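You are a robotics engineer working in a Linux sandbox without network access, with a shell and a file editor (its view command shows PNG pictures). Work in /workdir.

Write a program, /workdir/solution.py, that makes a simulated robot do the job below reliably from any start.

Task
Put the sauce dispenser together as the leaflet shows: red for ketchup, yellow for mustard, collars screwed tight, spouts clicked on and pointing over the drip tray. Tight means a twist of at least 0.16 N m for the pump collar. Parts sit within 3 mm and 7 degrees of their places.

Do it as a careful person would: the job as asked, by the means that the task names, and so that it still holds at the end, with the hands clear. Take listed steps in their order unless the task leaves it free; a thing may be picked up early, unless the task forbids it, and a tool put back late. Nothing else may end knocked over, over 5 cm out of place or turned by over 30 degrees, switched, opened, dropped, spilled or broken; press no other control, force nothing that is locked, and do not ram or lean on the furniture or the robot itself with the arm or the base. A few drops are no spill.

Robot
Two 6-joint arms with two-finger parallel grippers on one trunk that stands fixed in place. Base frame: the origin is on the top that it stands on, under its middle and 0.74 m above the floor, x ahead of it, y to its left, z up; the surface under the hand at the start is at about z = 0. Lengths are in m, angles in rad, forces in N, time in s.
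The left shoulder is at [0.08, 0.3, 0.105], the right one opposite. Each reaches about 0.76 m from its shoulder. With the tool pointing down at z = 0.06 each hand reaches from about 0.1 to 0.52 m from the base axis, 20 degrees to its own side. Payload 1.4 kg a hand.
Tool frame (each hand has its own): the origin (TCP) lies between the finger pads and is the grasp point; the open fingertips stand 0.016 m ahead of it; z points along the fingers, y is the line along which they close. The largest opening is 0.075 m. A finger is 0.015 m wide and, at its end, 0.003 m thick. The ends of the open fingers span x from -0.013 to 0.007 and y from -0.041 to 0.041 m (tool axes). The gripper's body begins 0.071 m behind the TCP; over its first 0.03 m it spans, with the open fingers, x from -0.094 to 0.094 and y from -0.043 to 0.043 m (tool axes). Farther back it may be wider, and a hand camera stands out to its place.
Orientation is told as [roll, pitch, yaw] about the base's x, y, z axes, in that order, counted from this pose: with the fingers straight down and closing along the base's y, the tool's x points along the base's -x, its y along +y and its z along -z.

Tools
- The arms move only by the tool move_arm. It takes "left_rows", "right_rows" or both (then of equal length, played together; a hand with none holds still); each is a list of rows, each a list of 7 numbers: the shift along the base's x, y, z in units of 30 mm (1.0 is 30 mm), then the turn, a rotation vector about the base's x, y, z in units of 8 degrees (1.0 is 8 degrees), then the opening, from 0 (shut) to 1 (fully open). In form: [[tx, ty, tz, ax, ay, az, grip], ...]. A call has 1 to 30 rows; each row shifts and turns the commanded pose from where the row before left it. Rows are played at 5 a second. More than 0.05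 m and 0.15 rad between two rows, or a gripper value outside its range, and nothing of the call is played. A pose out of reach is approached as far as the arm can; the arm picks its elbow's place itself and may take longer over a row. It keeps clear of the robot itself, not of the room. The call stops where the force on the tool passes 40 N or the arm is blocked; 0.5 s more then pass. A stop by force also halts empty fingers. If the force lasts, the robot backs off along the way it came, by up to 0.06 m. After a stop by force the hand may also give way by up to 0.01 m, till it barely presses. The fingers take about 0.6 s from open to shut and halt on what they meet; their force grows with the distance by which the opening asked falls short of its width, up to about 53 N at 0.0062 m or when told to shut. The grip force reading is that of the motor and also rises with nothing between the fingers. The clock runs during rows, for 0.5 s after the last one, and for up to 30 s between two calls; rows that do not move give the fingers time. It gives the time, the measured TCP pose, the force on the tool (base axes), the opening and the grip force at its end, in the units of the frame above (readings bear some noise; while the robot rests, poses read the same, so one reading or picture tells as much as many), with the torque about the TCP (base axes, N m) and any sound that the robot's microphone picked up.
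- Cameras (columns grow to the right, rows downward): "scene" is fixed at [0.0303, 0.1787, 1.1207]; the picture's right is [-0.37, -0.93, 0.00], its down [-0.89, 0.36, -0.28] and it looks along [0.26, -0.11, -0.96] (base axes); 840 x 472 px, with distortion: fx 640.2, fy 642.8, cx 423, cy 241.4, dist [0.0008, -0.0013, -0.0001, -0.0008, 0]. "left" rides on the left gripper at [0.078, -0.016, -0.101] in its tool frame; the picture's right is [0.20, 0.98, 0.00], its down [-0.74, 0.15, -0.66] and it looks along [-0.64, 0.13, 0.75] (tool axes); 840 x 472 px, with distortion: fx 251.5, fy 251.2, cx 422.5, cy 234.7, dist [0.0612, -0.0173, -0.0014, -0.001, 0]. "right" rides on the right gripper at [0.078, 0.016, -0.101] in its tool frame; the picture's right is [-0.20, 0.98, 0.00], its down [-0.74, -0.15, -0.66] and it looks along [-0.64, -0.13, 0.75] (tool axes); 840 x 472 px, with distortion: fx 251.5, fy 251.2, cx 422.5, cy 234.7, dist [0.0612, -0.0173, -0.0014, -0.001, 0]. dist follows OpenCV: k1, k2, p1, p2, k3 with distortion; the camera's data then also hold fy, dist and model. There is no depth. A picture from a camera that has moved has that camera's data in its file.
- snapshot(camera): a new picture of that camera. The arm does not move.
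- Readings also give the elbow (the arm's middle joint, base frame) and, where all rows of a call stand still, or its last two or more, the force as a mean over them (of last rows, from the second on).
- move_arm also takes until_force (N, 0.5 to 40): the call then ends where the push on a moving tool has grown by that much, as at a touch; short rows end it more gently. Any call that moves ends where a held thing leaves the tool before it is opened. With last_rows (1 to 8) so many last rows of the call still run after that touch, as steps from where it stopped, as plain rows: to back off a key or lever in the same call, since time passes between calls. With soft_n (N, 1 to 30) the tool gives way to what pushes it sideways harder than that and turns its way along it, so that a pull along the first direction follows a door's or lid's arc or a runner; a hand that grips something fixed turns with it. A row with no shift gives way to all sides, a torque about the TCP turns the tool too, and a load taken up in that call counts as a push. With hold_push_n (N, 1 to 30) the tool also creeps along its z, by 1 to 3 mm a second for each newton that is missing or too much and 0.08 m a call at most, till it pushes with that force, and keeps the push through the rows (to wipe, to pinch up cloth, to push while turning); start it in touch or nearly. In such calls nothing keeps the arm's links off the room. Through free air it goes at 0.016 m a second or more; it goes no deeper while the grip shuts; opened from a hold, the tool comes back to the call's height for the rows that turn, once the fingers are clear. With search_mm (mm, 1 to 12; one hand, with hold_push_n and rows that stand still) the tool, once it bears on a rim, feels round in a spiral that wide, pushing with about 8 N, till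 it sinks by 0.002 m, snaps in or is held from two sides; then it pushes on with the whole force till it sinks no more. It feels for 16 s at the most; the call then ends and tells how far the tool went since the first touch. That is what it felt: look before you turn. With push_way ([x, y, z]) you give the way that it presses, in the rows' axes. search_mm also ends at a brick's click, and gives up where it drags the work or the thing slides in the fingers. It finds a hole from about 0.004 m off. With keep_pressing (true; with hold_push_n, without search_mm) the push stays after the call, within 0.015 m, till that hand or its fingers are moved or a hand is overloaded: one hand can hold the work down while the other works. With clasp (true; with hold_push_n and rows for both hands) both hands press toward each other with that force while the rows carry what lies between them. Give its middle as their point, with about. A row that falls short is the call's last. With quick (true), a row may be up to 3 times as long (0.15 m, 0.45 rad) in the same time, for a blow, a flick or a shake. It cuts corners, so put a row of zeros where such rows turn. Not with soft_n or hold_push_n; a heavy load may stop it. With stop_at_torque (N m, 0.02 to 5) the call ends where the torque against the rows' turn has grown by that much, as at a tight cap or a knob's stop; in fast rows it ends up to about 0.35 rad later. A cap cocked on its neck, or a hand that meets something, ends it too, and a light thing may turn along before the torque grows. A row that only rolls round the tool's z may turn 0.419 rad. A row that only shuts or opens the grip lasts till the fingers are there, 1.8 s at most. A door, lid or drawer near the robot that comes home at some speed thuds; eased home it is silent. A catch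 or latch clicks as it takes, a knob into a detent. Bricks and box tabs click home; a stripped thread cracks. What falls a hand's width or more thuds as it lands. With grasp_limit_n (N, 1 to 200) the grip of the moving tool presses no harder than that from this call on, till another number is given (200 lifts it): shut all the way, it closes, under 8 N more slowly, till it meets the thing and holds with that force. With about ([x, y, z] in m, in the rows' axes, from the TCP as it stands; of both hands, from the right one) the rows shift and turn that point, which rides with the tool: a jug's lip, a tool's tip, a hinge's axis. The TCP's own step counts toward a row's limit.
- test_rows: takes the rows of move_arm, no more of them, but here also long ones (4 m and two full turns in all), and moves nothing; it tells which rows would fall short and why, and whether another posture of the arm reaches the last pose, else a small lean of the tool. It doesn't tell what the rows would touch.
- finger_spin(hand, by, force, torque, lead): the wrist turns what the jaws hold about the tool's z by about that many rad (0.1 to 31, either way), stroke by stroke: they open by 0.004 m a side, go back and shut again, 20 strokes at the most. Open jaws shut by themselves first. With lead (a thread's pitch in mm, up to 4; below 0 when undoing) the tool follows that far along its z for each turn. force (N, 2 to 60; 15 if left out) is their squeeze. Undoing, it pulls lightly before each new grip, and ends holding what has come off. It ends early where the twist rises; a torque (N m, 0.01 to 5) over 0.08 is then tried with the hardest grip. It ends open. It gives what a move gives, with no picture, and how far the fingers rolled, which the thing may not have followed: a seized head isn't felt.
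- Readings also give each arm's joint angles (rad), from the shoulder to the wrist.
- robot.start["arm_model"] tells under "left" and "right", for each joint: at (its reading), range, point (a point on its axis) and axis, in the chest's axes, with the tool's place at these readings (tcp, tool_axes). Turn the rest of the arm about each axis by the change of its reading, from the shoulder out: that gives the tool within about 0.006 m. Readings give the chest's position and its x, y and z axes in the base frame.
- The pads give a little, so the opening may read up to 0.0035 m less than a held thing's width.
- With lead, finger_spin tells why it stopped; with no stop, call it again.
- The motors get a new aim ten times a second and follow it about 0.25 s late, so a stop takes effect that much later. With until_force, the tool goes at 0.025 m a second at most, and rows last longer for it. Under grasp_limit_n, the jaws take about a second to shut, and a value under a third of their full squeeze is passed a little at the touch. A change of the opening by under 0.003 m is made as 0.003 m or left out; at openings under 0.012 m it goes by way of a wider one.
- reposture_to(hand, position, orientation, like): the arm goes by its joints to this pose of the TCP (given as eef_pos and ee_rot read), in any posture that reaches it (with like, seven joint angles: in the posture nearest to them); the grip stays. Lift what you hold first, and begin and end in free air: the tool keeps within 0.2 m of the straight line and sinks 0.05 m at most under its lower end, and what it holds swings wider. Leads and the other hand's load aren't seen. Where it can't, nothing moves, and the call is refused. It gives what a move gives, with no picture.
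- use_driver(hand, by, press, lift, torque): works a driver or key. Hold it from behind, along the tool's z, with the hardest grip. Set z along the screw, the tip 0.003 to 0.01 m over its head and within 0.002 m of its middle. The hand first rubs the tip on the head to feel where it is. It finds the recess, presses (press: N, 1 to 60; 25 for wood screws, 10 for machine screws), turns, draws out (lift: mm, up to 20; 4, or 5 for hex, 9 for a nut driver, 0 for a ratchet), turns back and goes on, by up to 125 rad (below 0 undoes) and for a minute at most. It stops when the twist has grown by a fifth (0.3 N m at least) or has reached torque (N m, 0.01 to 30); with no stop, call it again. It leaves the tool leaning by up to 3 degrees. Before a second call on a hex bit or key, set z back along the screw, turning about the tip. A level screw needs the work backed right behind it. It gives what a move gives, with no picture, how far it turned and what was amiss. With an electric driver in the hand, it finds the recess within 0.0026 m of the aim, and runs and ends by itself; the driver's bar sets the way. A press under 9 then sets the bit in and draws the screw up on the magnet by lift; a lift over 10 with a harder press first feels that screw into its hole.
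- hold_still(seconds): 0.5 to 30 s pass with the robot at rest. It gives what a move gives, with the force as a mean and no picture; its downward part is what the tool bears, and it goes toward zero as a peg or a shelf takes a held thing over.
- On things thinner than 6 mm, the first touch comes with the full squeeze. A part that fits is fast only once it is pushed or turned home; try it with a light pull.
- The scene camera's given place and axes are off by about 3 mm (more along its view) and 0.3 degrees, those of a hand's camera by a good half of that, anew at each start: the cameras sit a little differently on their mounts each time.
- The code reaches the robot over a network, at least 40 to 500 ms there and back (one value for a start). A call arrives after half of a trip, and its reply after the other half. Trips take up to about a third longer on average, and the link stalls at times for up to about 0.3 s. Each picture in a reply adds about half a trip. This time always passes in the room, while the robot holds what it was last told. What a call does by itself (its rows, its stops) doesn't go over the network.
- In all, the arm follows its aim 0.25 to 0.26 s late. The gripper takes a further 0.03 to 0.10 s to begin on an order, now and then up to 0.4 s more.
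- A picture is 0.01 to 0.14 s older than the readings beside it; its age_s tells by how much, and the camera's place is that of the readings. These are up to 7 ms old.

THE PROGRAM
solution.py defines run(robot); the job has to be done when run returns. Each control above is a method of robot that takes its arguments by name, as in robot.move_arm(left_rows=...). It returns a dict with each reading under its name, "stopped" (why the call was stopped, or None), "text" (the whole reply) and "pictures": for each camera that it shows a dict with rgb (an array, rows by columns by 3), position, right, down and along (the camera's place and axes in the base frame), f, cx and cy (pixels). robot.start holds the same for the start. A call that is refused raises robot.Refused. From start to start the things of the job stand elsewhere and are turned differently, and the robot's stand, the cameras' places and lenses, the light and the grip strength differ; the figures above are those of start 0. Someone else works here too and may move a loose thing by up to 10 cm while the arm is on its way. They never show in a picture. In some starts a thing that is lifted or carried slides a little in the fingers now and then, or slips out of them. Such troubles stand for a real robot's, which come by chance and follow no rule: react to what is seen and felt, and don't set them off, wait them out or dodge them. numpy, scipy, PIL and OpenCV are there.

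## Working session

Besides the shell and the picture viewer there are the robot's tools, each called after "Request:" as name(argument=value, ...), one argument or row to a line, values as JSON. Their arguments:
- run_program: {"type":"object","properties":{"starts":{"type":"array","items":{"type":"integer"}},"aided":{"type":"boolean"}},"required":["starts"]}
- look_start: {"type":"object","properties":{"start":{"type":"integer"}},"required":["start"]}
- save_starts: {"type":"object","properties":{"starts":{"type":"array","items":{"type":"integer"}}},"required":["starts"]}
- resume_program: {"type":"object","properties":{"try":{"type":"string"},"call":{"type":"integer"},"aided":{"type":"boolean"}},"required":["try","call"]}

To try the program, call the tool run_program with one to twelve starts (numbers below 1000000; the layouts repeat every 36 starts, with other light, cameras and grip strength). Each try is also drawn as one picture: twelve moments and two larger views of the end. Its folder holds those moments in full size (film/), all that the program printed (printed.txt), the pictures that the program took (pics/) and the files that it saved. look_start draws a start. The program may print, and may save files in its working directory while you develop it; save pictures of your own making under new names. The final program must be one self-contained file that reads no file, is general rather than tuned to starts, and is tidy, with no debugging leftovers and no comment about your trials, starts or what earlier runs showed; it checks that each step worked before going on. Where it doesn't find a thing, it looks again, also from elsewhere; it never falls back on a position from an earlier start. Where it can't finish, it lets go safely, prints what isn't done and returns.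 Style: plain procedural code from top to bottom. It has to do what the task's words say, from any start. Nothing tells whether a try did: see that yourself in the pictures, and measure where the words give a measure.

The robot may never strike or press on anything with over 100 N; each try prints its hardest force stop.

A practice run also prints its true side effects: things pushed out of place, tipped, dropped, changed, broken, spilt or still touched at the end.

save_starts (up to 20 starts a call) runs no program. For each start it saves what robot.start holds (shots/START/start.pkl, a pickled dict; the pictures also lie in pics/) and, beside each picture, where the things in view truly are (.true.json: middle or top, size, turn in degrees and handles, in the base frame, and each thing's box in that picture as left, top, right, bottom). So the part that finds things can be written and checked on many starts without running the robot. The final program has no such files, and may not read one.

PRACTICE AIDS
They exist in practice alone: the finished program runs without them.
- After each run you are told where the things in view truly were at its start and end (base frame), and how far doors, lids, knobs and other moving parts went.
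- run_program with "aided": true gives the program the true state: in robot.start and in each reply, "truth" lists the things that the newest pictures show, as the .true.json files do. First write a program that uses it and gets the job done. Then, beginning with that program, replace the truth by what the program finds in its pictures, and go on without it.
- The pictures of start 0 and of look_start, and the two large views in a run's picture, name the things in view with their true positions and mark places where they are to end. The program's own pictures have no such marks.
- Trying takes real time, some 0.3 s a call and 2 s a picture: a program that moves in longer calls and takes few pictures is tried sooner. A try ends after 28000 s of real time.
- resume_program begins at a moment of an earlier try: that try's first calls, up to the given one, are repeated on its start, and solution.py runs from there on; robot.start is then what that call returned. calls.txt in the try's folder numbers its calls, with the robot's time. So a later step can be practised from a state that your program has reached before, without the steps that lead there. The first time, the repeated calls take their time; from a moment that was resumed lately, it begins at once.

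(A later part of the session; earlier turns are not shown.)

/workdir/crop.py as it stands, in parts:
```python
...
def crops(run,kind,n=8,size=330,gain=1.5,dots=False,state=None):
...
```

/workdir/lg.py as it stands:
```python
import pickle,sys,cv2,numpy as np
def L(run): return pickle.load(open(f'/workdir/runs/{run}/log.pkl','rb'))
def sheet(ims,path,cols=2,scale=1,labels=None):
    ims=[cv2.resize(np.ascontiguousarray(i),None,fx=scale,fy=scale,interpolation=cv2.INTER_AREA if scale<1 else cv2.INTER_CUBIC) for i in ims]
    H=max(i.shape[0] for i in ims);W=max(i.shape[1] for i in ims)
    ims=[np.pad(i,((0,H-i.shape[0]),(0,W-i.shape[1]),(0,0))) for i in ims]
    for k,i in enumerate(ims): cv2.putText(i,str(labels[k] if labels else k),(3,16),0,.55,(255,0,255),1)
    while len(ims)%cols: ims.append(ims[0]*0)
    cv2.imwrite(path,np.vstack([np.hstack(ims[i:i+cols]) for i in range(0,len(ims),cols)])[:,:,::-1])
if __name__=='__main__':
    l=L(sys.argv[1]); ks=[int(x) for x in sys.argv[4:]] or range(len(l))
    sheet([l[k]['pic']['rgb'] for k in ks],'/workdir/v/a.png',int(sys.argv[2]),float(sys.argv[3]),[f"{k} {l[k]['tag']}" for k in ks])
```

```bash
cd /workdir && cat src/h_calib.py src/i_grasp.py
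```

```text
# ---------------------------------------------------------------- calibrating the arms

def landmarks():
    return [t for t in S.things if t.state == "loose" and t.kind not in ("spring", "ball")]


def tool_error(hand, q, calibration):
    return true_links(hand, q, calibration)[-1][:3, 3] - links(hand, q)[-1][:3, 3]


def guess_wrist(hand, views):
    """Tries the wrist's joint offsets on a grid, for those that lay the map best over the pictures' edges."""
    samples = []
    for view in views:
        terms = [edge_terms(view, thing, thing.T[:3, 3], 2) for thing in landmarks()]
        terms = [t for t in terms if t]
        if terms:
            dx, dy = (cv2.Sobel(view.image, -1, *d) / 8 for d in ((1, 0), (0, 1)))
            maps = [cv2.GaussianBlur(np.minimum(norm(dx * np.cos(a) + dy * np.sin(a), axis=2), 8), (0, 0), 3) for a in np.arange(4) * np.pi / 4]
            maps = np.array([m - across for m, across in zip(maps, maps[2:] + maps[:2])])
            points, normals, spacing = (np.concatenate([getattr(t, name) for t in terms])[::2] for name in ("points", "normals", "spacing"))
            samples.append((view, maps, points, np.round(np.arctan2(normals[:, 1], normals[:, 0]) * 4 / np.pi).astype(int) % 4, spacing))

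    def calibration_for(offsets):
        calibration = np.r_[0, 0, 0, offsets, np.zeros(9)]
        calibration[6:9] = -tool_error(hand, S.home[hand], calibration)
        return calibration

    def merit(calibration):
        total = 0
        for view, maps, points, bins, spacing in samples:
            view.T = camera_at(hand, view.q, calibration)
            x, y = np.clip(project(view, points), 0, np.array(maps.shape[:0:-1]) - 1).astype(int).T
            total += maps[bins, y, x] @ spacing
        return total

    best = np.zeros(3)
    for steps in (np.arange(-7.5, 7.6, 1.5), np.arange(-1, 1.1, 0.5)):
        grid = best + np.array(np.meshgrid(steps, steps, steps)).reshape(3, -1).T * DEG
        best = max(grid, key=lambda offsets: merit(calibration_for(offsets)))
    return calibration_for(best)


def adjust_all(views, reaches):
    """Fits the arms, the scene camera and the things' places to all pictures together.

    Gives for each picture the share of the expected edges that it confirms.
    """
    things = landmarks()
    first = {"left": 0, "right": 15, "scene": 30, "things": 36, "views": 36 + 3 * len(things)}
    doubt = np.r_[ARM_DOUBT, ARM_DOUBT, [4 * MM] * 3, [0.3 * DEG] * 3, [10 * MM, 10 * MM, 5 * DEG] * len(things),
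                  ([0.5 * MM] * 3 + [0.15 * DEG] * 3) * len(views)]
    belief = np.diag(doubt ** -2.0)
    for hand in SIDE:  # at the start, the tool is about where it is read
        J = np.zeros((3, len(doubt)))
        J[:, first[hand]:first[hand] + 15] = np.array([tool_error(hand, S.home[hand], e) - tool_error(hand, S.home[hand], 0 * e)
                                                       for e in np.eye(15) * 1e-5]).T / 1e-5
        belief += J.T @ J / (4 * MM) ** 2
    x = np.zeros(len(doubt))
    x[:36] = np.r_[S.calibration["left"], S.calibration["right"], S.scene_error]
    before = [thing.T for thing in things]

    def camera(k, x):
        view, at = views[k], first[views[k].camera]
        if view.camera == "scene":
            return nudged(view.given, x[at:at + 6])
        return nudged(camera_at(view.camera, view.q, x[at:at + 15]), x[first["views"] + 6 * k:][:6])

    for reach in reaches:
        blocks, matches = [], []
        for k, view in enumerate(views):
            view.T = camera(k, x)
            columns = np.r_[first[view.camera] + np.arange(6 if view.camera == "scene" else 15), first["views"] + 6 * k + np.arange(6)]
            moves = np.array([difference(camera(k, x + 1e-5 * (np.arange(len(x)) == c)), view.T) for c in columns]).T / 1e-5
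            within = min(reach, 3) if view.camera == "scene" else reach
            found = [(n, edge_terms(view, thing, thing.T[:3, 3], within)) for n, thing in enumerate(things)]
            found = [(n, terms) for n, terms in found if terms]
            for n, terms in found:
                lever = things[n].T[:3, 3] - view.T[:3, 3]
                J = -terms.J @ np.vstack([moves[:3] + np.cross(moves[3:].T, lever).T, moves[3:]])
                blocks.append((terms, within, np.c_[J, terms.J[:, [0, 1, 5]]], np.r_[columns, first["things"] + 3 * n + np.arange(3)]))
            matches.append(confirmed([terms for _, terms in found]))
        step = np.zeros(len(x))
        for _ in range(4):
            H, g = belief.copy(), -belief @ x
            for terms, within, J, columns in blocks:
                weighted = J.T * robust(terms, terms.offsets - J @ step[columns], within) * 0.3
                H[np.ix_(columns, columns)] += weighted @ J
                g[columns] += weighted @ terms.offsets
            step = np.linalg.solve(H, g)
        x += step
        for n, thing in enumerate(things):
            dx, dy, spin = x[first["things"] + 3 * n:][:3]
            thing.T = nudged(before[n], np.array([dx, dy, 0, 0, 0, spin]))
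    S.calibration, S.scene_error = {"left": x[:15], "right": x[15:30]}, x[30:36]
    return matches


def lookouts(hand, target):
    """Joint readings from which the hand's camera sees the target from above, in varied postures."""
    toward = target[:2] - base_of(hand)[:2]
    near = np.clip(norm(toward) - 0.16, 0.14, 0.4)
    for swing, out, height, tilt, roll in ((0, 0, 0.25, 20, 0), (0.45, 0.08, 0.22, 25, -55), (-0.45, 0.08, 0.22, 25, 55),
                                           (0.15, 0.12, 0.22, 30, -10), (-0.3, -0.05, 0.2, 10, 10), (0.5, 0, 0.2, 15, 0),
                                           (0, -0.08, 0.3, 30, 30), (0.2, -0.1, 0.26, 20, -30)):
        swung = shift(*base_of(hand)) @ turn("z", np.arctan2(toward[1], toward[0]) + swing * SIDE[hand])
        T = swung @ shift(max(near + out, 0.14), 0, height) @ turn("y", -(tilt + np.arange(0, 25, 5)) * DEG) @ DOWN @ turn("z", -roll * SIDE[hand] * DEG)
        q = joints_for(hand, T)
        q = q[joint_room(q) > 0.08]
        if len(q) and clearance(hand, q[:1], FULL_OPENING)[0] > 35 * MM:
            yield q[0]


def calibrate(scene_views):
    views = list(scene_views)
    for hand in SIDE:
        own = []
        for q in lookouts(hand, middle_of(S.dispenser)):
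            if len(own) < 5 and travel(hand, q):
                own.append(look(hand))
        park(hand)
        S.calibration[hand] = guess_wrist(hand, own)
        views += own
    matches = adjust_all(views, (10, 7, 5, 3, 2, 2))
    log("calibration", np.round(matches, 2), {h: (np.round(c[:6] / DEG, 2), np.round(c[6:12] / MM, 1)) for h, c in S.calibration.items()})  #DEV
    return views


# ---------------------------------------------------------------- choosing grasps

TILTS = np.array([-15, 0, 12, 24, 35, 45, 55, 65, 75]) * DEG
SPINS = turn("z", np.arange(24) * 15 * DEG)
BACK_OFF = 45 * MM


def grips(places, tilts=TILTS, pad=(1, 0, 8)):
    """Tool poses with the pad on each place (a frame on the part, closing along its y), at each tilt."""
    tools = turn("y", -tilts) @ DOWN @ shift(*np.multiply(pad, -MM))
    return (np.reshape(places, (-1, 1, 4, 4)) @ tools).reshape(-1, 4, 4)


def part(width, force, holds, alike, seat, entry, release=0):
    """How a part is handled.

    holds: tool poses in its frame. alike: the turns that leave it as it is.
    seat, entry: the height of its foot when it is home, and where it first meets its place.
    release: how far above its seat it is let go.
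    """
    return SimpleNamespace(width=width * MM, force=force, holds=holds, alike=alike, seat=seat * MM, entry=entry * MM, release=release * MM)


TRAY_WALLS = [shift(x * MM, -23 * MM, 19 * MM) for x in (0, -35, 35, -70, 70)] + [shift(93 * MM, 0, 19 * MM) @ turn("z", np.pi / 2)]
SPOUT_HOLDS = grips(shift(z=14 * MM) @ turn("z", np.add.outer([90, 270], [0, -20, 20, -40, 40]) * DEG))
SPOUT_HOLDS = SPOUT_HOLDS[distance_to("spout", apply(SPOUT_HOLDS, hand_balls("left", 36 * MM)[:, :3])).min(1) > 1.5 * MM]
PARTS = {
    "tray": part(2, 200, grips([wall @ SPINS[::12] for wall in TRAY_WALLS]), SPINS[::12], 4, 10, 1),
    "barrel": part(36, 200, grips(shift(z=91 * MM)), SPINS, 29, 104, 2),
    "ball": part(19, 25, grips(shift(z=9.5 * MM), TILTS[1:2], (2, 0, 11)),
                 (SPINS[:, None] @ shift(z=9.5 * MM) @ turn("y", -TILTS) @ shift(z=-9.5 * MM)).reshape(-1, 4, 4), 33.5, 126, 92),
    "spring": part(26, 25, grips(shift(z=32 * MM)), SPINS, 50, 126, 58),
    "plunger": part(13, 200, grips(shift(z=68 * MM)), SPINS, 90, 126, 2),
    "collar": part(47.4, 200, grips(shift(z=34 * MM)), SPINS, 100, 170, 0),
    "spout": part(34, 200, SPOUT_HOLDS, SPINS[:1], 150, 170, 0),
}


def open_for(kind):
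    return min(PARTS[kind].width + (20 if kind == "tray" else 30) * MM, FULL_OPENING)


def strain(hand, tools, opening, skip):
    """How awkward each tool pose is; infinite where the hand can't go."""
    q = joints_for(hand, tools)
    room, cost = joint_room(q), np.full(len(tools), np.inf)
    can = room > 0.035
    if can.any():
        gap = clearance(hand, q[can], opening, skip, load=False)
        reach = norm(tools[can, :2, 3] - base_of(hand)[:2], axis=1)
        awkward = 0.03 / room[can] + 0.004 / (np.maximum(gap, 0) + 0.002) + 0.3 * q[can, 4] ** 2 + 0.05 * q[can, 5] ** 2 + reach ** 2
        cost[can] = np.where(gap > 0, awkward, np.inf)
    return cost


def ways_to_hold(hand, thing, T, rise):
    """For each hold of the thing at pose T: the cost of its best version, and that tool pose.

    The hand must also be able to back off, and to lift the thing by rise.
    """
    how = PARTS[thing.kind]
    tools = (T @ how.alike[:, None] @ how.holds).reshape(-1, 4, 4)
    cost = 0.5 * np.arccos(-tools[:, 2, 2].clip(-1, 1)) ** 2
    for poses, opening in ((tools, open_for(thing.kind)), (shift(z=rise) @ tools, how.width), (tools @ shift(z=-BACK_OFF), open_for(thing.kind))):
        left = np.isfinite(cost)
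        cost[left] += strain(hand, poses[left], opening, thing) / 2
    cost = cost.reshape(len(how.alike), -1)
    best = cost.argmin(0), np.arange(cost.shape[1])
    off_centre = norm(how.holds[:, :2, 3], axis=1) * 6 * (thing.kind == "tray")
    return cost[best] + off_centre, tools.reshape(*cost.shape, 4, 4)[best]


def plan_move(thing, goal, rise, hands=tuple(SIDE)):
    """The cheapest way for one hand to take the thing and put it at the goal."""
    plans = []
    for hand in hands:
        take_cost, take = ways_to_hold(hand, thing, thing.T, 35 * MM)
        put_cost, put = ways_to_hold(hand, thing, goal, rise)
        k = (take_cost + put_cost).argmin()
        plans.append(SimpleNamespace(cost=take_cost[k] + put_cost[k], hand=hand, hold=inv(thing.T) @ take[k], put=put[k]))
    return min(plans, key=lambda plan: plan.cost)
```

```bash
cd /workdir && cat exp.py dev.py build.py show.py crop.py
```

```text
def see_loose(hand, thing, tag):
    view = look(hand)
    T, match = refine(view, thing, thing.T, [5*MM,5*MM,1*MM,.3*DEG,.3*DEG,5*DEG], reaches=(8,5,3,2,2))
    log('  see', tag, thing.kind, round(match,2), difference(T, thing.T)[:3]/MM, 'truth err', (apply(T,MIDDLE[thing.kind])-truth_of(thing)['centre'])/MM)
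    if thing.kind not in ('ball',): thing.T = T
    mark(tag, view)

def see_held(view, thing):
    hand=view.camera; tool=tool_now(hand)
    T, match = refine(view, thing, thing.T, [1.5*MM]*3+[.5*DEG,2*DEG,.5*DEG], prior=tool@thing.taken, axes=tool[:3,:3], reaches=(5,3,2,2))
    thing.T, thing.in_hand = T, inv(tool)@T
    d=difference(inv(tool)@T,thing.taken)
    return f"held {match:.2f} {d[:3]/MM} {d[4]/DEG:.1f} te {(middle_of(thing)-truth_of(thing)['centre'])/MM}"

def see_dispenser(view):
    d=S.dispenser
    T, match = refine(view, d, d.T, [3*MM,3*MM,2*MM,.4*DEG,.4*DEG,.5*DEG], prior=shift(*d.T[:2,3])@turn('z',heading(d.T)), reaches=(10,6,4,2,2))
    d.T=T
    for t in S.things:
        if t.state=='fitted': t.T=T@t.seat
    return f"disp {match:.2f} te {(middle_of(d)-truth_of(d)['centre'])/MM}"

def pick(plan, thing):
    hand, how = plan.hand, PARTS[thing.kind]
    park(OTHER[hand])
    set_grip(hand, open_for(thing.kind))
    assert travel(hand, joints_for(hand, thing.T @ plan.hold @ shift(z=-BACK_OFF)))
    see_loose(hand, thing, 'pre')
    settle(hand, thing.T @ plan.hold @ shift(z=-BACK_OFF), within=4*MM)
    glide(hand, thing.T @ plan.hold @ shift(z=-2*MM))
    log('  arrived', difference(thing.T @ plan.hold,tool_now(hand))[:3]/MM)
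    see_loose(hand, thing, 'at')
    log('  settle', settle(hand, thing.T @ plan.hold), difference(thing.T @ plan.hold,tool_now(hand))[:3]/MM)
    set_grip(hand, 0, how.force)
    log('  closed', S.opening[hand], S.reply[hand+'_grasp_force'])
    assert S.opening[hand]>how.width-.005
    in_hand = inv(tool_now(hand)) @ thing.T
    off = apply(in_hand, plan.hold[:3,3])
    in_hand = shift(y=-off[1]) @ in_hand
    thing.in_hand = thing.taken = in_hand; thing.state='held'; S.held[hand]=thing
    glide(hand, shift(z=35*MM) @ tool_now(hand))
    view=look(hand); log('  ',see_held(view, thing)); mark('lifted', view)

def release(hand):
    thing=S.held[hand]
    set_grip(hand, open_for(thing.kind))
    S.held[hand]=None; thing.state='fitted'
    glide(hand, tool_now(hand) @ shift(z=-BACK_OFF))

def fit(thing, seat, offsets=()):
    how=PARTS[thing.kind]
    up = how.entry-how.seat-how.release+10*MM
    plan=plan_move(thing, S.dispenser.T@seat@shift(z=how.seat+how.release), up)
    hand=plan.hand
    log('PLAN',thing.kind,hand,round(plan.cost,2),'tilt',np.arccos(-plan.put[2,2])/DEG, joints_for(hand,plan.put))
    if not np.isfinite(plan.cost): return
    pick(plan, thing)
    spun = inv(S.dispenser.T@seat@shift(z=how.seat+how.release)) @ plan.put @ inv(plan.hold)
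    foot=lambda: thing.in_hand@inv(spun)
    out=np.r_[plan.put[:2,2],0]; out/=norm(out)+1e-9; across=np.cross([0,0,1],out)
    where=lambda: (lambda d: np.array([d@out,d@across,d[2]])/MM)((tool_now(hand)@foot())[:3,3]-(S.dispenser.T@seat@shift(z=how.entry))[:3,3])
    goal=lambda z,off=np.zeros(3): shift(*off)@S.dispenser.T@seat@shift(z=z)@inv(foot())
    assert travel(hand, joints_for(hand, goal(how.entry+22*MM)))
    view=look(hand); log('  ',see_dispenser(view),see_held(view,thing),where()); mark('high',view)
    for o in list(offsets)+[(0,0)]:
        off=(o[0]*out+o[1]*across)*MM
        glide(hand,goal(how.entry+7*MM,off))
        for k in range(14):
            view=look(hand); txt=see_dispenser(view),see_held(view,thing); mark('hover',view)
            arc=jacobian(hand,foot()[:3,3])[:3,1]; slope=arc/arc[2]
            W=np.diag([1,1,.2]+[.09 if thing.kind=='tray' else .015]*3); W[:2,2]=-slope[:2]
            g=shift(*slope*4*MM)@goal(how.entry,off)
            e=W@difference(g@foot(),tool_now(hand)@foot())
            if k==0: log('  ',*txt)
            log('    ',k,where(),e/MM)
            if norm(e[:2])<(1.5 if thing.kind=='ball' else .4)*MM and norm(e[2:])<.7*MM: break
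            trim(hand,g,foot()[:3,3],W)
        log('  ',*txt)
        if thing.kind=='ball': break
        w0=where(); tr=[]
        for k in range(6):
            send(hand,[S.q[hand]+DROOP+np.eye(6)[1]*(FRICTION[1]+(.012 if k<4 else .03))]*2); tr.append(round(where()[2],1))
            if where()[2]<-6: break
        view=look(hand); txt=see_dispenser(view),see_held(view,thing); mark('down',view)
        log('  OFFSET',o,'from',w0,'to',where(),tr,*txt)
        if o!=(0,0): glide(hand,shift(z=(9-where()[2])*MM)@tool_now(hand))
    if thing.kind!='ball':
        for k in range(8):
            z=where()[2]*MM+how.entry; left=z-how.seat-how.release
            if left<1.5*MM: break
            glide(hand,goal(z-min(left,15*MM)),5*MM); log('    lower',where(),S.reply[hand+'_force'])
            if z-(where()[2]*MM+how.entry)<.3*min(left,15*MM): log('  BLOCKED'); break
    thing.seat=seat@shift(z=how.seat)
    release(hand); thing.T=S.dispenser.T@thing.seat
    view=look(hand); log('  ',see_dispenser(view)); mark('left',view)
    log('RESULT',brief(truth_of(thing)))

def start(robot):
    begin(robot)
    truth_map(None)
    for h in SIDE: park(h)
    calibrate([look('scene')])

def run(robot):
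    start(robot)
    fit(next(t for t in S.things if t.kind=='tray'), shift(y=-51.5*MM))
    O=[(3.5,0),(-3.5,0),(0,3.5),(0,-3.5),(2.5,0),(-2.5,0),(0,2.5),(0,-2.5),(1.5,0),(-1.5,0),(0,1.5),(0,-1.5)]
    for kind in ('barrel','ball','spring','plunger'):
        for c,t in zip(NECKS,[t for t in S.things if t.kind==kind]):
            fit(t,NECKS[c],O if c=='yellow' and kind!='ball' else ())


# ================================================================ DEV
import sys as _sys, pickle as _pickle, copy as _copy, time as _time, traceback as _tb, os as _os
np.set_printoptions(precision=3, suppress=True, linewidth=200)
D = SimpleNamespace(calls=[], truth={}, out=None, views=[], n=0, t0=_time.process_time())
KIND = {'sauce dispenser': 'dispenser', 'drip tray': 'tray', 'pump barrel': 'barrel', 'valve ball': 'ball', 'pump spring': 'spring',
        'pump plunger': 'plunger', 'pump collar': 'collar', 'pump spout': 'spout', 'ball rest': 'rest'}


def log(*a):
    print(f"[{D.n} {getattr(S, 'reply', {}).get('time', 0):.0f}s]", *a, file=D.out or _sys.stdout, flush=True)


class Rec:
    def __init__(self, robot):
        self.r, self.start, self.Refused = robot, robot.start, robot.Refused
        D.calls.append(('start', {}, robot.start))
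        D.truth = robot.start.get('truth')

    def __getattr__(self, name):
        def call(**kw):
            try:
                r = getattr(self.r, name)(**kw)
            except self.Refused as e:
                log('REFUSED', name, e); D.calls.append((name, kw, str(e)))
                raise
            D.n += 1
            std = ('time', 'left_', 'right_', 'chest', 'left joints', 'right joints', 'truth')
            note = ' | '.join(l for l in r['text'].split('\n') if not l.startswith(std))
            if name != 'snapshot' and (note or r['stopped']):
                log('  NOTE', name, r['stopped'], note[:400])
            if r.get('truth') and name == 'snapshot':
                D.truth = r['truth']
            slim = dict(r)
            if r.get('pictures'):
                slim['pictures'] = {c: {k: (v if k != 'rgb' else D.n) for k, v in p.items()} for c, p in r['pictures'].items()}
            D.calls.append((name, kw, slim))
            return r
        return call


def true_things(truth=None):
    out = []
    for t in truth or D.truth or []:
        if t['name'] in KIND:
            k = KIND[t['name']]
            T = shift(*t['centre'][:2], t['foot_top_z'][0]) @ turn('z', t['yaw'] * DEG)
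            out.append((k, T @ shift(y=0.035) if k == 'spout' else T, t))
    return out


def truth_of(thing):
    c = [(norm(np.array(t['centre']) - middle_of(thing)), T, t) for k, T, t in true_things() if k == thing.kind]
    return min(c, key=lambda x: x[0])[2] if c else None


def brief(t):
    return t and (t['name'], t['centre'], t['yaw'], t['tilt'], t['foot_top_z'])


def mark(tag, view):
    """Keeps the program's belief at a picture, for drawing it later."""
    D.views.append(dict(tag=tag, n=view.n, camera=view.camera, T=view.T.copy(), f=view.f, centre=view.centre, dist=view.dist,
                        things=_copy.deepcopy(S.things), q=dict(S.q), opening=dict(S.opening), calibration=dict(S.calibration),
                        truth=D.truth))


def truth_map(view):
    S.things = []
    for k, T, t in true_things():
        colour = None
        if k in ('plunger', 'spout'):
            colour = 'red' if sum(x.kind == k for x in S.things) == 0 else 'yellow'
        S.things.append(new_thing(k, colour, T))
    S.dispenser = next(t for t in S.things if t.kind == 'dispenser')
    cells = np.stack(np.meshgrid(*[np.arange(n) * CELL + c for n, c in zip(MAP_SIZE, MAP_CORNER)], indexing='ij'), -1)
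    free = np.ones(MAP_SIZE, np.uint8)
    for t in D.truth:
        if t['name'] not in KIND:
            p = (cells - t['centre'][:2]) @ turn('z', t['yaw'] * DEG)[:2, :2]
            free[(abs(p) < np.array(t['size'][:2]) / 2).all(-1)] = 0
    S.room = cv2.distanceTransform(free, cv2.DIST_L2, 5) * CELL


_run = run


def run(robot):
    replay = type(robot).__name__ == 'Replay'
    D.out = None if replay else open('dbg.txt', 'w')
    try:
        _run(Rec(robot))
    except Exception:
        log(_tb.format_exc())
        if not replay:
            print(_tb.format_exc()[-600:])
    log('cpu', round(_time.process_time() - D.t0))
    _pickle.dump(dict(calls=D.calls, views=D.views), open('/tmp/replay.pkl' if replay else 'log.pkl', 'wb'))
"""build.py final | dev [extra files]"""
import sys,glob
def source(dev,extra=()):
    s=''.join(open(f).read() for f in sorted(glob.glob('/workdir/src/*.py')))
    if not dev: return ''.join(l for l in s.splitlines(True) if '#DEV' not in l)
    return s+''.join('\n\n'+open(f).read() for f in extra)+open('/workdir/dev.py').read()
if __name__=='__main__':
    s=source(sys.argv[1]=='dev',sys.argv[2:]); compile(s,'solution.py','exec')
    open('/workdir/solution.py','w').write(s); print(len(s.splitlines()),'lines')
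"""show.py RUN [-s scale] [-c cols] [-z x0,y0,x1,y1] [-r] idx...   (no idx: list)"""
import sys,pickle,glob,argparse
import build
from lg import sheet
exec(compile(build.source(True,['exp.py'] if 'def run(' not in build.source(True).split('= DEV')[0] else []),'sol','exec'))
def logof(run): return pickle.load(open(f'/workdir/runs/{run}/log.pkl','rb'))
import functools,os
@functools.lru_cache(None)
def files_of(run):
    fs=sorted((f for f in glob.glob(f'/workdir/runs/{run}/pics/*.png') if int(os.path.basename(f).split('_')[0])>0),key=lambda f:int(os.path.basename(f).split('_')[0]))
    ns=[p['rgb'] for c in logof(run)['calls'][1:] if isinstance(c[2],dict) for p in (c[2].get('pictures') or {}).values()]
    if len(fs)!=len(ns): print('PICTURE COUNT',len(fs),len(ns))
    return dict(zip(ns,fs))
def rgb_of(run,n,cam): return cv2.imread(files_of(run)[n] if n else f'/workdir/runs/{run}/pics/000_{cam}.png')[:,:,::-1].copy()
class RS:
    def __init__(s,start): s.start=start
def restore(run,lg,m):
    begin(RS(lg['calls'][0][2]))
    S.things,S.q,S.opening,S.calibration=m['things'],dict(m['q']),m['opening'],m['calibration']
    S.dispenser=next((t for t in S.things if t.kind=='dispenser'),None)
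    rgb=rgb_of(run,m['n'],m['camera'])
    v=SimpleNamespace(camera=m['camera'],T=m['T'],f=m['f'],centre=m['centre'],dist=m['dist'],rgb=rgb,colours=None,n=m['n'],image=cv2.GaussianBlur(rgb.astype(np.float32),(0,0),.6))
    v.q=S.q.get(m['camera']); v.robot=robot_mask(v)
    return v
def overlay(v,sc=1,robot=True,dots=True,gain=1.0):
    im=cv2.resize(np.clip(v.rgb*gain,0,255).astype(np.uint8),None,fx=sc,fy=sc,interpolation=cv2.INTER_CUBIC)
    if robot:
        cs,_=cv2.findContours(cv2.resize(v.robot.astype(np.uint8),None,fx=sc,fy=sc,interpolation=0),cv2.RETR_LIST,cv2.CHAIN_APPROX_NONE); cv2.drawContours(im,cs,-1,(255,0,255),1)
    for t in S.things if dots else []:
        e=edge_terms(v,t,t.T[:3,3],2)
        if e:
            for u in e.pixels: cv2.circle(im,tuple(np.round((u+.5)*sc-.5).astype(int)),0 if sc<2.5 else 1,(0,255,0) if t.state!='held' else (0,255,255),-1)
    return im
if __name__=='__main__':
    ap=argparse.ArgumentParser();ap.add_argument('run');ap.add_argument('idx',nargs='*',type=int);ap.add_argument('-s',type=float,default=1);ap.add_argument('-c',type=int,default=2)
    ap.add_argument('-z');ap.add_argument('-r',action='store_true');ap.add_argument('-p',action='store_true');ap.add_argument('-g',type=float,default=1.0);a=ap.parse_args()
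    lg=logof(a.run)
    if not a.idx: print(' '.join(f"{m['n']}:{m['tag']}" for m in lg['views'])); sys.exit()
    ims=[];labels=[]
    for n in a.idx:
        m=[m for m in lg['views'] if m['n']==n][-1]
        im=overlay(restore(a.run,lg,m),a.s,a.r,not a.p,a.g)
        if a.z: x0,y0,x1,y1=[int(int(x)*a.s) for x in a.z.split(',')]; im=im[y0:y1,x0:x1]
        ims.append(im);labels.append(f"{n} {m['tag']}")
    sheet(ims,'/workdir/v/a.png',a.c,1,labels)
from show import *
def crops(run,kind,n=8,size=330,gain=1.5,dots=False,state=None):
    lg=logof(run); c=[]
    for m in lg['views']:
        if m['camera']=='scene': continue
        v=SimpleNamespace(T=m['T'],f=m['f'],centre=m['centre'],dist=m['dist'])
        for t in m['things']:
            if t.kind==kind and (state is None or t.state==state):
                p=middle_of(t); d=(p-v.T[:3,3])@v.T[:3,2]; u=project(v,p); r=RADIUS[kind]/max(d,.01)*250*1.25
                if d>.05 and r<u[0]<840-r and r*.7<u[1]<300: c.append((d,m,u,r))
    out=[]
    for d,m,u,r in sorted(c,key=lambda x:x[0])[:n]:
        v=restore(run,lg,m); sc=size/2/r
        im=cv2.warpAffine(np.clip(v.rgb*gain,0,255).astype(np.uint8),np.array([[sc,0,size/2-sc*u[0]],[0,sc,size/2-sc*u[1]]]),(size,size),flags=cv2.INTER_CUBIC)
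        if dots:
            for t in S.things:
                e=edge_terms(v,t,t.T[:3,3],2)
                for w in e.pixels if e else []: cv2.circle(im,tuple(np.round((w-u)*sc+size/2).astype(int)),1,(0,255,0),-1)
        cv2.putText(im,f"{m['n']} {d*1000:.0f}",(30,16),0,.5,(255,0,255),1); out.append(im)
    return out
if __name__=='__main__':
    ims=crops('009_start4','spring',3,480)+crops('008_start0','spring',1,480)+crops('008_start0','plunger',2,480)+crops('009_start4','ball',10,480)[4:]
    sheet(ims,'v/a.png',4)
```

View /workdir/start0/pics/000_scene.png

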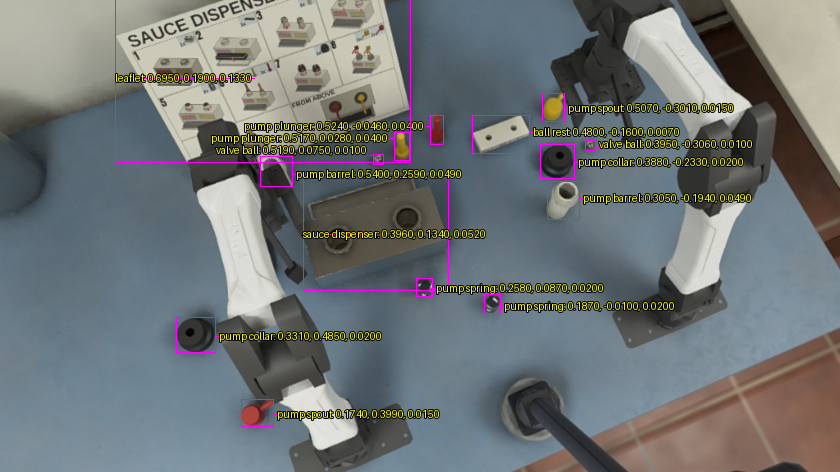

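```bash
cd /workdir && python show.py 012_start21 | cut -c1-1500; python show.py 009_start4 | cut -c1-800; python show.py 012_start21 30 33 37 39 67 79 -p -g 1.4
```

```text
30:pre 33:at 37:lifted 39:high 41:hover 43:hover 45:hover 47:hover 49:hover 51:hover 53:hover 55:hover 57:hover 59:hover 61:hover 63:hover 65:hover 67:hover 75:down 79:left 82:pre 84:at 88:lifted 90:high 92:hover 94:hover 96:hover 98:hover 100:hover 102:hover 104:hover 106:hover 108:hover 111:down 119:left 123:pre 125:at 130:lifted 132:high 134:hover 136:hover 138:hover 140:hover 142:hover 144:hover 146:hover 148:hover 150:hover 152:hover 159:down 162:hover 164:hover 166:hover 168:hover 170:hover 172:hover 174:hover 176:hover 178:hover 180:hover 182:hover 184:hover 186:hover 188:hover 196:down 199:hover 201:hover 203:hover 205:hover 207:hover 209:hover 211:hover 213:hover 215:hover 217:hover 219:hover 226:down 229:hover 231:hover 233:hover 240:down 243:hover 245:hover 247:hover 249:hover 251:hover 253:hover 259:down 262:hover 264:hover 266:hover 272:down 275:hover 277:hover 279:hover 281:hover 283:hover 289:down 292:hover 294:hover 296:hover 298:hover 300:hover 306:down 309:hover 311:hover 313:hover 315:hover 317:hover 319:hover 321:hover 323:hover 325:hover 327:hover 329:hover 334:down 337:hover 339:hover 341:hover 343:hover 349:down 352:hover 354:hover 356:hover 358:hover 364:down 367:hover 369:hover 371:hover 375:down 378:hover 380:hover 384:down 391:left 394:pre 396:at 404:lifted 406:high 408:hover 410:hover 413:left 416:pre 419:at 424:lifted 426:high 428:hover 430:hover 433:left 437:pre 440:at 449:lifted 451:high 453:hover 455:hover 461:down 465:left 469:pre 471:at 476:l
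30:pre 39:at 48:lifted 56:hover 63:hover 70:hover 78:down 81:left 84:pre 87:at 96:lifted 104:hover 111:hover 118:hover 131:down 134:left 138:pre 145:at 149:lifted 157:hover 164:hover 171:hover 180:down 183:left 186:pre 195:at 198:lifted 206:hover 213:hover 220:hover 228:down 231:left 234:pre 248:at 257:lifted 265:hover 272:hover 279:hover 286:down 289:left 293:pre 294:at 297:lifted
```

View /workdir/v/a.png

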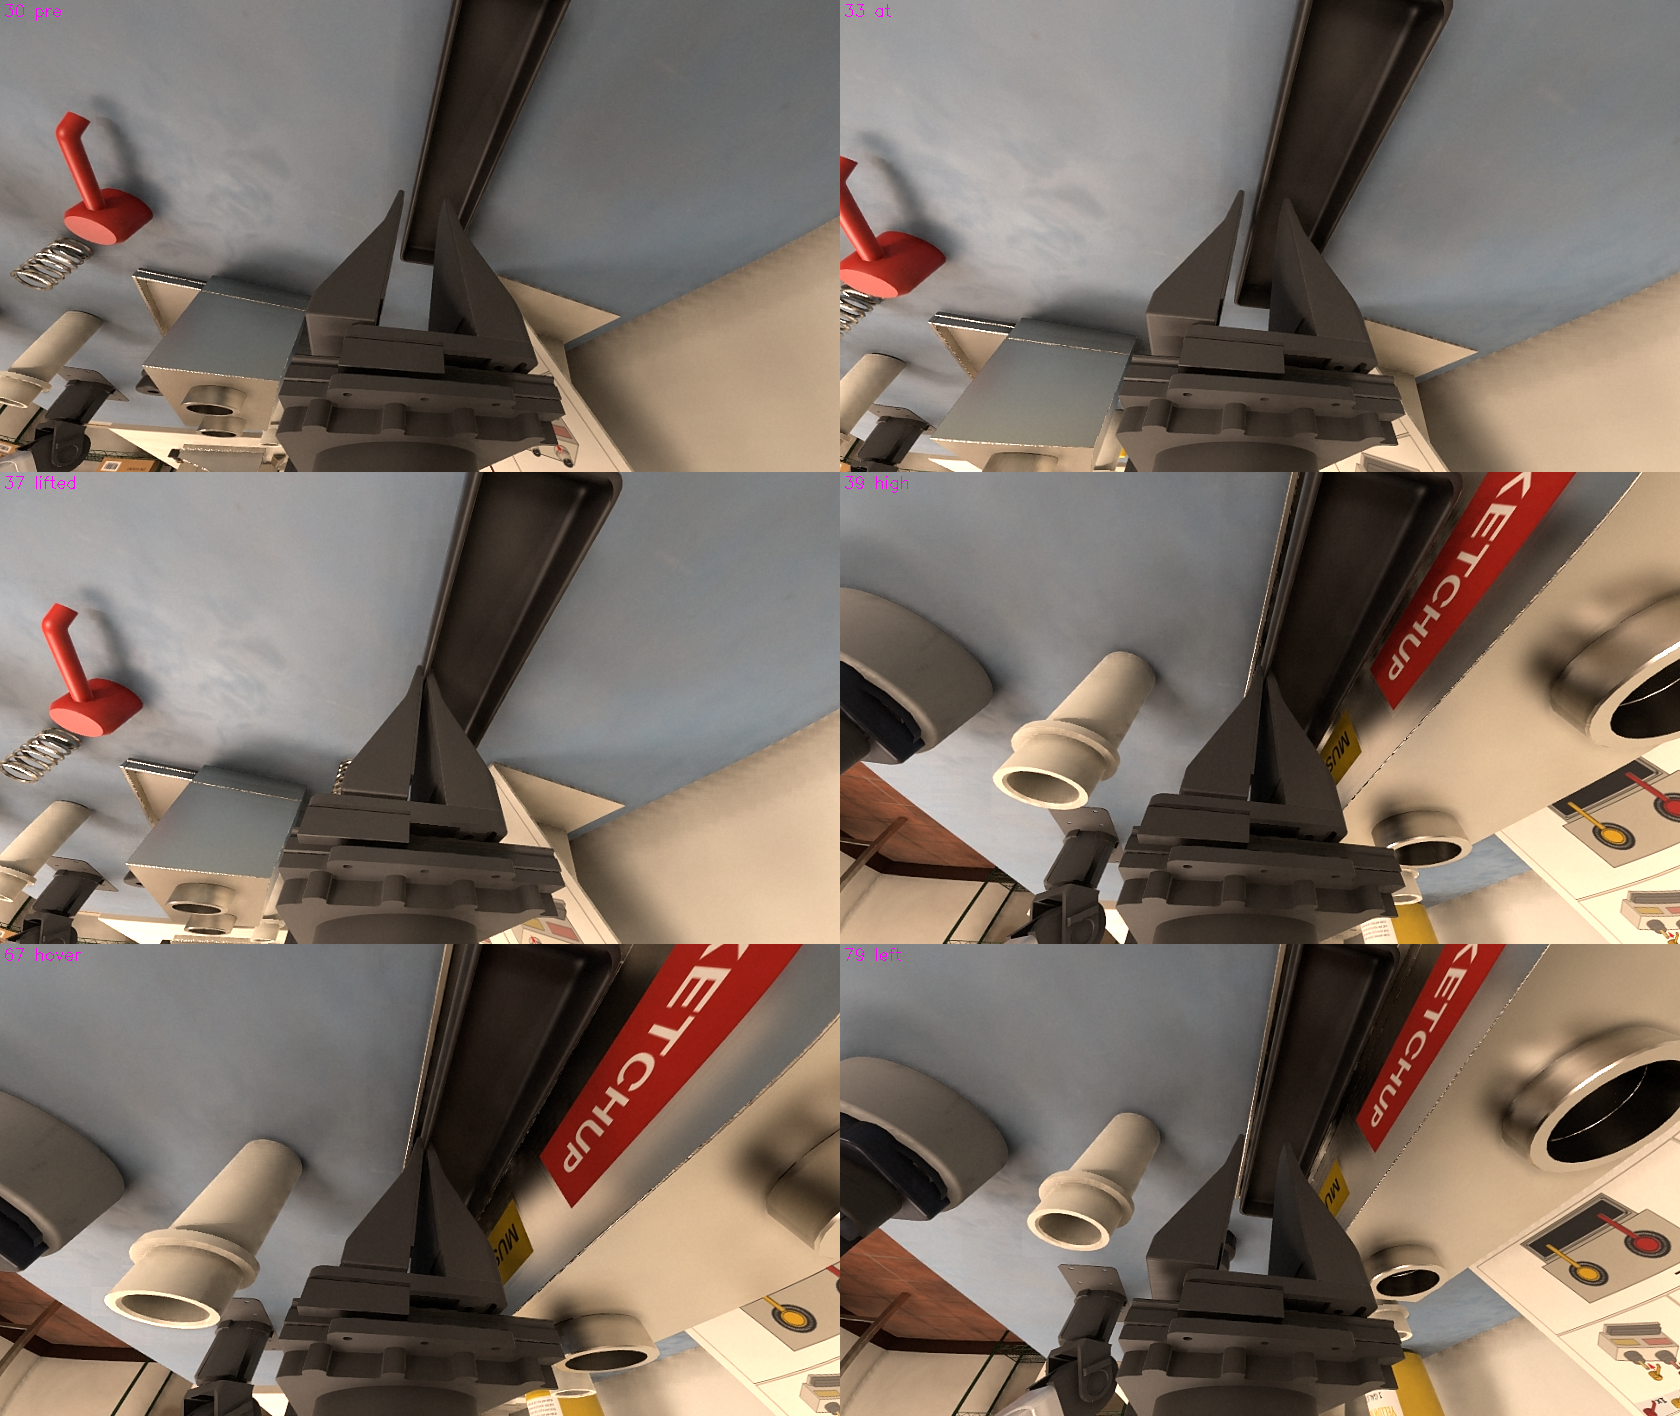

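```bash
cd /workdir && grep -n "PLAN\|RESULT\|OFFSET\|NOTE" runs/012_start21/dbg.txt | cut -c1-260 | tail -32; sed -n '430,437p' runs/012_start21/calls.txt | cut -c1-200; cat runs/012_start21/printed.txt | tail -5; ls runs/012_start21; cat shots/21/pics/000_scene.true.json | head -c 1500
```

```text
146:[306 294s]   OFFSET (0, -2.5) from [-0.442 -2.688  3.916] to [ -0.767  -0.711 -14.5  ] [np.float64(-0.2), np.float64(-2.3), np.float64(-3.6), np.float64(-3.6), np.float64(-15.7)] disp 0.76 te [0.525 0.45  0.349] held 0.74 [ 1.706 -0.168 -1.976] 1.5 te [-0.
160:[334 313s]   OFFSET (1.5, 0) from [ 1.309 -0.127  4.588] to [ 0.235 -0.185 -6.831] [np.float64(-1.1), np.float64(-3.0), np.float64(-3.3), np.float64(-7.7)] disp 0.74 te [0.177 0.584 0.077] held 0.79 [ 2.654 -0.084 -2.467] 2.3 te [-0.678 -0.212 -0.172]
167:[349 326s]   OFFSET (-1.5, 0) from [-1.348 -0.085  4.357] to [ -0.685   0.027 -15.904] [np.float64(-1.0), np.float64(-3.3), np.float64(-3.5), np.float64(-5.7), np.float64(-17.3)] disp 0.76 te [0.229 0.493 0.167] held 0.79 [ 2.179 -0.059 -2.601] 1.9 te [-0.
174:[364 338s]   OFFSET (0, 1.5) from [-0.034  1.577  2.267] to [ -0.252   0.745 -15.229] [np.float64(-2.8), np.float64(-3.3), np.float64(-3.2), np.float64(-3.3), np.float64(-16.8)] disp 0.77 te [0.161 0.473 0.349] held 0.82 [ 2.748 -0.074 -2.956] 2.4 te [0.09
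180:[375 347s]   OFFSET (0, -1.5) from [-0.276 -1.452  4.786] to [-0.13  -1.003 -5.075] [np.float64(-0.6), np.float64(-3.3), np.float64(-6.4)] disp 0.76 te [0.328 0.2   0.21 ] held 0.80 [ 3.106 -0.044 -3.024] 2.8 te [0.277 0.146 0.76 ]
185:[384 355s]   OFFSET (0, 0) from [-0.144  0.253  3.155] to [ 0.005  0.331 -6.447] [np.float64(-2.3), np.float64(-5.0), np.float64(-7.9)] disp 0.74 te [0.244 0.361 0.291] held 0.78 [ 3.273 -0.114 -3.146] 2.9 te [-0.272  0.081  0.376]
191:[391 365s] RESULT ('pump barrel', [0.348, 0.007, 0.078], -47.0, 0, [0.029, 0.126])
192:[391 365s] PLAN ball right 1.9 tilt 35.405383284243655 [0.995 0.508 1.16  0.782 0.023 0.009]
205:[413 392s] RESULT ('valve ball', [0.349, 0.127, 0.043], 152.0, 19, [0.03, 0.055])
206:[413 392s] PLAN ball right 1.56 tilt 23.925168485451906 [ 0.845  0.304  1.374  0.976 -0.027 -0.104]
218:[431 413s]   NOTE move_arm None heard: thud
220:[433 416s] RESULT ('valve ball', [0.347, 0.008, 0.043], -2.0, 12, [0.03, 0.055])
221:[433 416s] PLAN spring left 1.05 tilt 24.20019560047636 [-0.518  0.049  1.703  0.996 -0.016 -0.018]
233:[460 449s]   NOTE move_arm stopped in row 2 (left hand): the held thing left the tool; the commanded pose is now the measured one stopped in row 2 (left hand): the held thing left the tool; the commanded pose is now the measured one
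234:[461 450s]   OFFSET (0, 0) from [-0.201  0.089  5.188] to [  4.956   0.984 -12.21 ] [np.float64(-0.3), np.float64(-5.1), np.float64(-5.4), np.float64(-5.5), np.float64(-14.9)] disp 0.76 te [-0.511  0.474 -0.66 ] held 0.21 [-0.06   2.263 -1.302] 0.4 te [62.
237:[465 455s] RESULT ('pump spring', [0.27, 0.091, 0.024], -179.0, 92, [0.005, 0.042])
238:[465 455s] PLAN spring left 1.28 tilt 23.55105331704891 [-0.774  0.342  1.354  1.062 -0.019 -0.023]
251:[491 484s]   OFFSET (3.5, 0) from [ 2.897 -0.027  4.44 ] to [ 2.497  0.192 -2.873] [np.float64(1.5), np.float64(-1.6), np.float64(-4.0), np.float64(-4.1), np.float64(-4.4), np.float64(-4.4)] disp 0.76 te [-1.371 -1.083 -0.676] held 0.75 [ 0.876  1.079 -1.4
256:[503 494s]   OFFSET (-3.5, 0) from [-3.741  0.113  3.949] to [-0.896  0.224 -3.034] [np.float64(1.6), np.float64(-1.7), np.float64(-2.4), np.float64(-2.4), np.float64(-2.8), np.float64(-2.9)] disp 0.75 te [-0.982 -1.064 -0.246] held 0.80 [ 1.21   0.76  -1.
263:[519 507s]   OFFSET (0, 3.5) from [0.166 3.455 2.334] to [ 1.098  3.523 -4.064] [np.float64(-2.6), np.float64(-4.4), np.float64(-4.5), np.float64(-4.5), np.float64(-4.9), np.float64(-4.9)] disp 0.74 te [-1.164 -1.103 -0.43 ] held 0.92 [-0.298  0.765 -0.012
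270:[535 520s]   OFFSET (0, -3.5) from [-0.276 -3.294  3.426] to [ 0.43  -3.14  -3.602] [np.float64(-0.9), np.float64(-3.6), np.float64(-3.9), np.float64(-3.9), np.float64(-4.2), np.float64(-4.3)] disp 0.73 te [-0.677 -0.544 -0.405] held 0.92 [-0.148  0.653 -0
280:[557 537s]   OFFSET (2.5, 0) from [2.657 0.06  3.478] to [ 3.208  0.168 -4.334] [np.float64(-1.2), np.float64(-4.4), np.float64(-4.9), np.float64(-4.9), np.float64(-5.4), np.float64(-5.4)] disp 0.74 te [-0.789 -0.482 -0.198] held 0.87 [-0.119  0.583 -0.168
285:[569 548s]   OFFSET (-2.5, 0) from [-2.918 -0.083  4.163] to [-2.251 -0.151 -3.704] [np.float64(-0.9), np.float64(-4.2), np.float64(-4.4), np.float64(-4.4), np.float64(-4.7), np.float64(-4.9)] disp 0.73 te [-0.392 -0.488 -0.454] held 0.90 [-0.046  0.621 -0
302:[606 574s]   OFFSET (0, 2.5) from [-0.19   2.182  4.636] to [ 0.776  2.11  -4.021] [np.float64(1.4), np.float64(-1.3), np.float64(-4.4), np.float64(-4.5), np.float64(-5.0), np.float64(-4.8)] disp 0.73 te [-0.503 -0.583 -0.433] held 0.92 [ 0.059  0.55  -0.2
311:[626 590s]   OFFSET (0, -2.5) from [-0.582 -2.45   3.471] to [ 0.269 -2.37  -3.996] [np.float64(0.1), np.float64(-3.0), np.float64(-4.3), np.float64(-4.4), np.float64(-4.9), np.float64(-4.9)] disp 0.73 te [-0.646 -0.744 -0.367] held 0.95 [-0.117  0.582 -0.
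319:[644 605s]   OFFSET (1.5, 0) from [ 1.41  -0.019  3.524] to [ 2.099  0.258 -4.458] [np.float64(-0.9), np.float64(-5.0), np.float64(-5.1), np.float64(-5.1), np.float64(-5.4), np.float64(-5.5)] disp 0.74 te [-0.79  -0.609 -0.254] held 0.95 [-0.021  0.518 -0.
328:[664 620s]   OFFSET (-1.5, 0) from [-2.048 -0.001  4.5  ] to [-1.31   0.074 -4.109] [np.float64(-2.5), np.float64(-4.7), np.float64(-4.8), np.float64(-4.8), np.float64(-5.1), np.float64(-5.1)] disp 0.74 te [-0.501 -0.49  -0.26 ] held 0.89 [-0.127  0.597 -0
337:[684 636s]   OFFSET (0, 1.5) from [-0.221  1.688  3.579] to [ 0.636  1.615 -4.2  ] [np.float64(-0.8), np.float64(-3.7), np.float64(-4.7), np.float64(-4.7), np.float64(-5.1), np.float64(-5.1)] disp 0.72 te [-0.582 -0.506 -0.356] held 0.95 [-0.18   0.614 -0.
343:[698 648s]   OFFSET (0, -1.5) from [-0.423 -1.198  3.102] to [ 0.158 -1.228 -4.048] [np.float64(-2.0), np.float64(-4.5), np.float64(-4.6), np.float64(-4.6), np.float64(-5.0), np.float64(-5.0)] disp 0.73 te [-0.476 -0.57  -0.451] held 0.95 [ 0.014  0.51  -0
349:[712 660s]   OFFSET (0, 0) from [-0.715 -0.059  4.963] to [ 0.519  0.222 -4.416] [np.float64(-0.2), np.float64(-4.6), np.float64(-4.8), np.float64(-4.8), np.float64(-5.1), np.float64(-5.1)] disp 0.73 te [-0.761 -0.764 -0.28 ] held 0.86 [-0.146  0.585 -0.05
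353:[716 664s] RESULT ('pump spring', [0.354, 0.001, 0.138], 33.0, 70, [0.114, 0.162])
354:[716 664s] PLAN plunger right 1.27 tilt 35.13453219191174 [0.99  0.529 1.041 0.885 0.029 0.01 ]
430 413.1 s snapshot
431 414.5 s move_arm
432 416.3 s move_arm
433 416.4 s snapshot
434 421.0 s move_arm
435 422.2 s move_arm
436 425.5 s move_arm
437 425.6 s snapshot
  File "solution.py", line 203, in outline
    n = min(int(norm(b - a) / (2.5 * MM)), 40)
            ~~~^^^^^^^^^^^^^^^^^^^^^^^^^^
ValueError: cannot convert float NaN to integer

calls.txt
dbg.txt
film
film.png
log.pkl
pics
printed.txt
solution.py
{"time_s": 0.0, "things": [{"name": "sauce dispenser", "centre": [0.317, 0.068, 0.052], "size": [0.23, 0.163, 0.104], "yaw": -91.0, "tilt": 0, "foot_top_z": [0.0, 0.104], "box": [364, 205, 521, 355]}, {"name": "drip tray", "centre": [0.469, 0.403, 0.011], "size": [0.188, 0.048, 0.022], "yaw": 102.0, "tilt": 0, "foot_top_z": [0.0, 0.022], "box": [253, 116, 354, 162]}, {"name": "pump barrel", "centre": [0.15, 0.023, 0.049], "size": [0.046, 0.046, 0.097], "yaw": -12.0, "tilt": 0, "foot_top_z": [0.0, 0.097], "box": [404, 370, 434, 400]}, {"name": "valve ball", "centre": [0.448, -0.044, 0.01], "size": [0.019, 0.019, 0.019], "yaw": 118.0, "tilt": 0, "foot_top_z": [0.0, 0.019], "box": [518, 242, 529, 253]}, {"name": "pump spring", "centre": [0.192, 0.181, 0.02], "size": [0.026, 0.026, 0.04], "yaw": 172.0, "tilt": 0, "foot_top_z": [0.0, 0.04], "box": [336, 315, 354, 333]}, {"name": "pump plunger", "centre": [0.323, -0.182, 0.04], "size": [0.026, 0.026, 0.08], "yaw": -66.0, "tilt": 0, "foot_top_z": [0.0, 0.08], "box": [561, 335, 584, 353]}, {"name": "pump barrel", "centre": [0.408, -0.111, 0.049], "size": [0.046, 0.046, 0.097], "yaw": -60.0, "tilt": 0, "foot_top_z": [0.0, 0.097], "box":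 [539, 261, 572, 294]}, {"name": "valve ball", "centre": [0.515, -0.234, 0.01], "size": [0.019, 0.019, 0.019], "yaw": -29.0, "tilt": 0, "foot_top_z": [0.0, 0.019], "box": [631, 252, 642, 263]}, {"name": "pump spring", "centre": [0.439, 0.239, 0.02], "size": [0.026, 0.026, 0.04], "yaw": 16.0, "tilt": 0, 
```

```bash
cd /workdir && python -c "
from crop import *
ims=crops('012_start21','spring',40,400)[::7]+crops('012_start21','spring',2,400,state='loose')+crops('009_start4','spring',2,400)+crops('012_start21','ball',2,400,state='loose')
sheet(ims,'v/a.png',4)"
```

```text
(no output)
```

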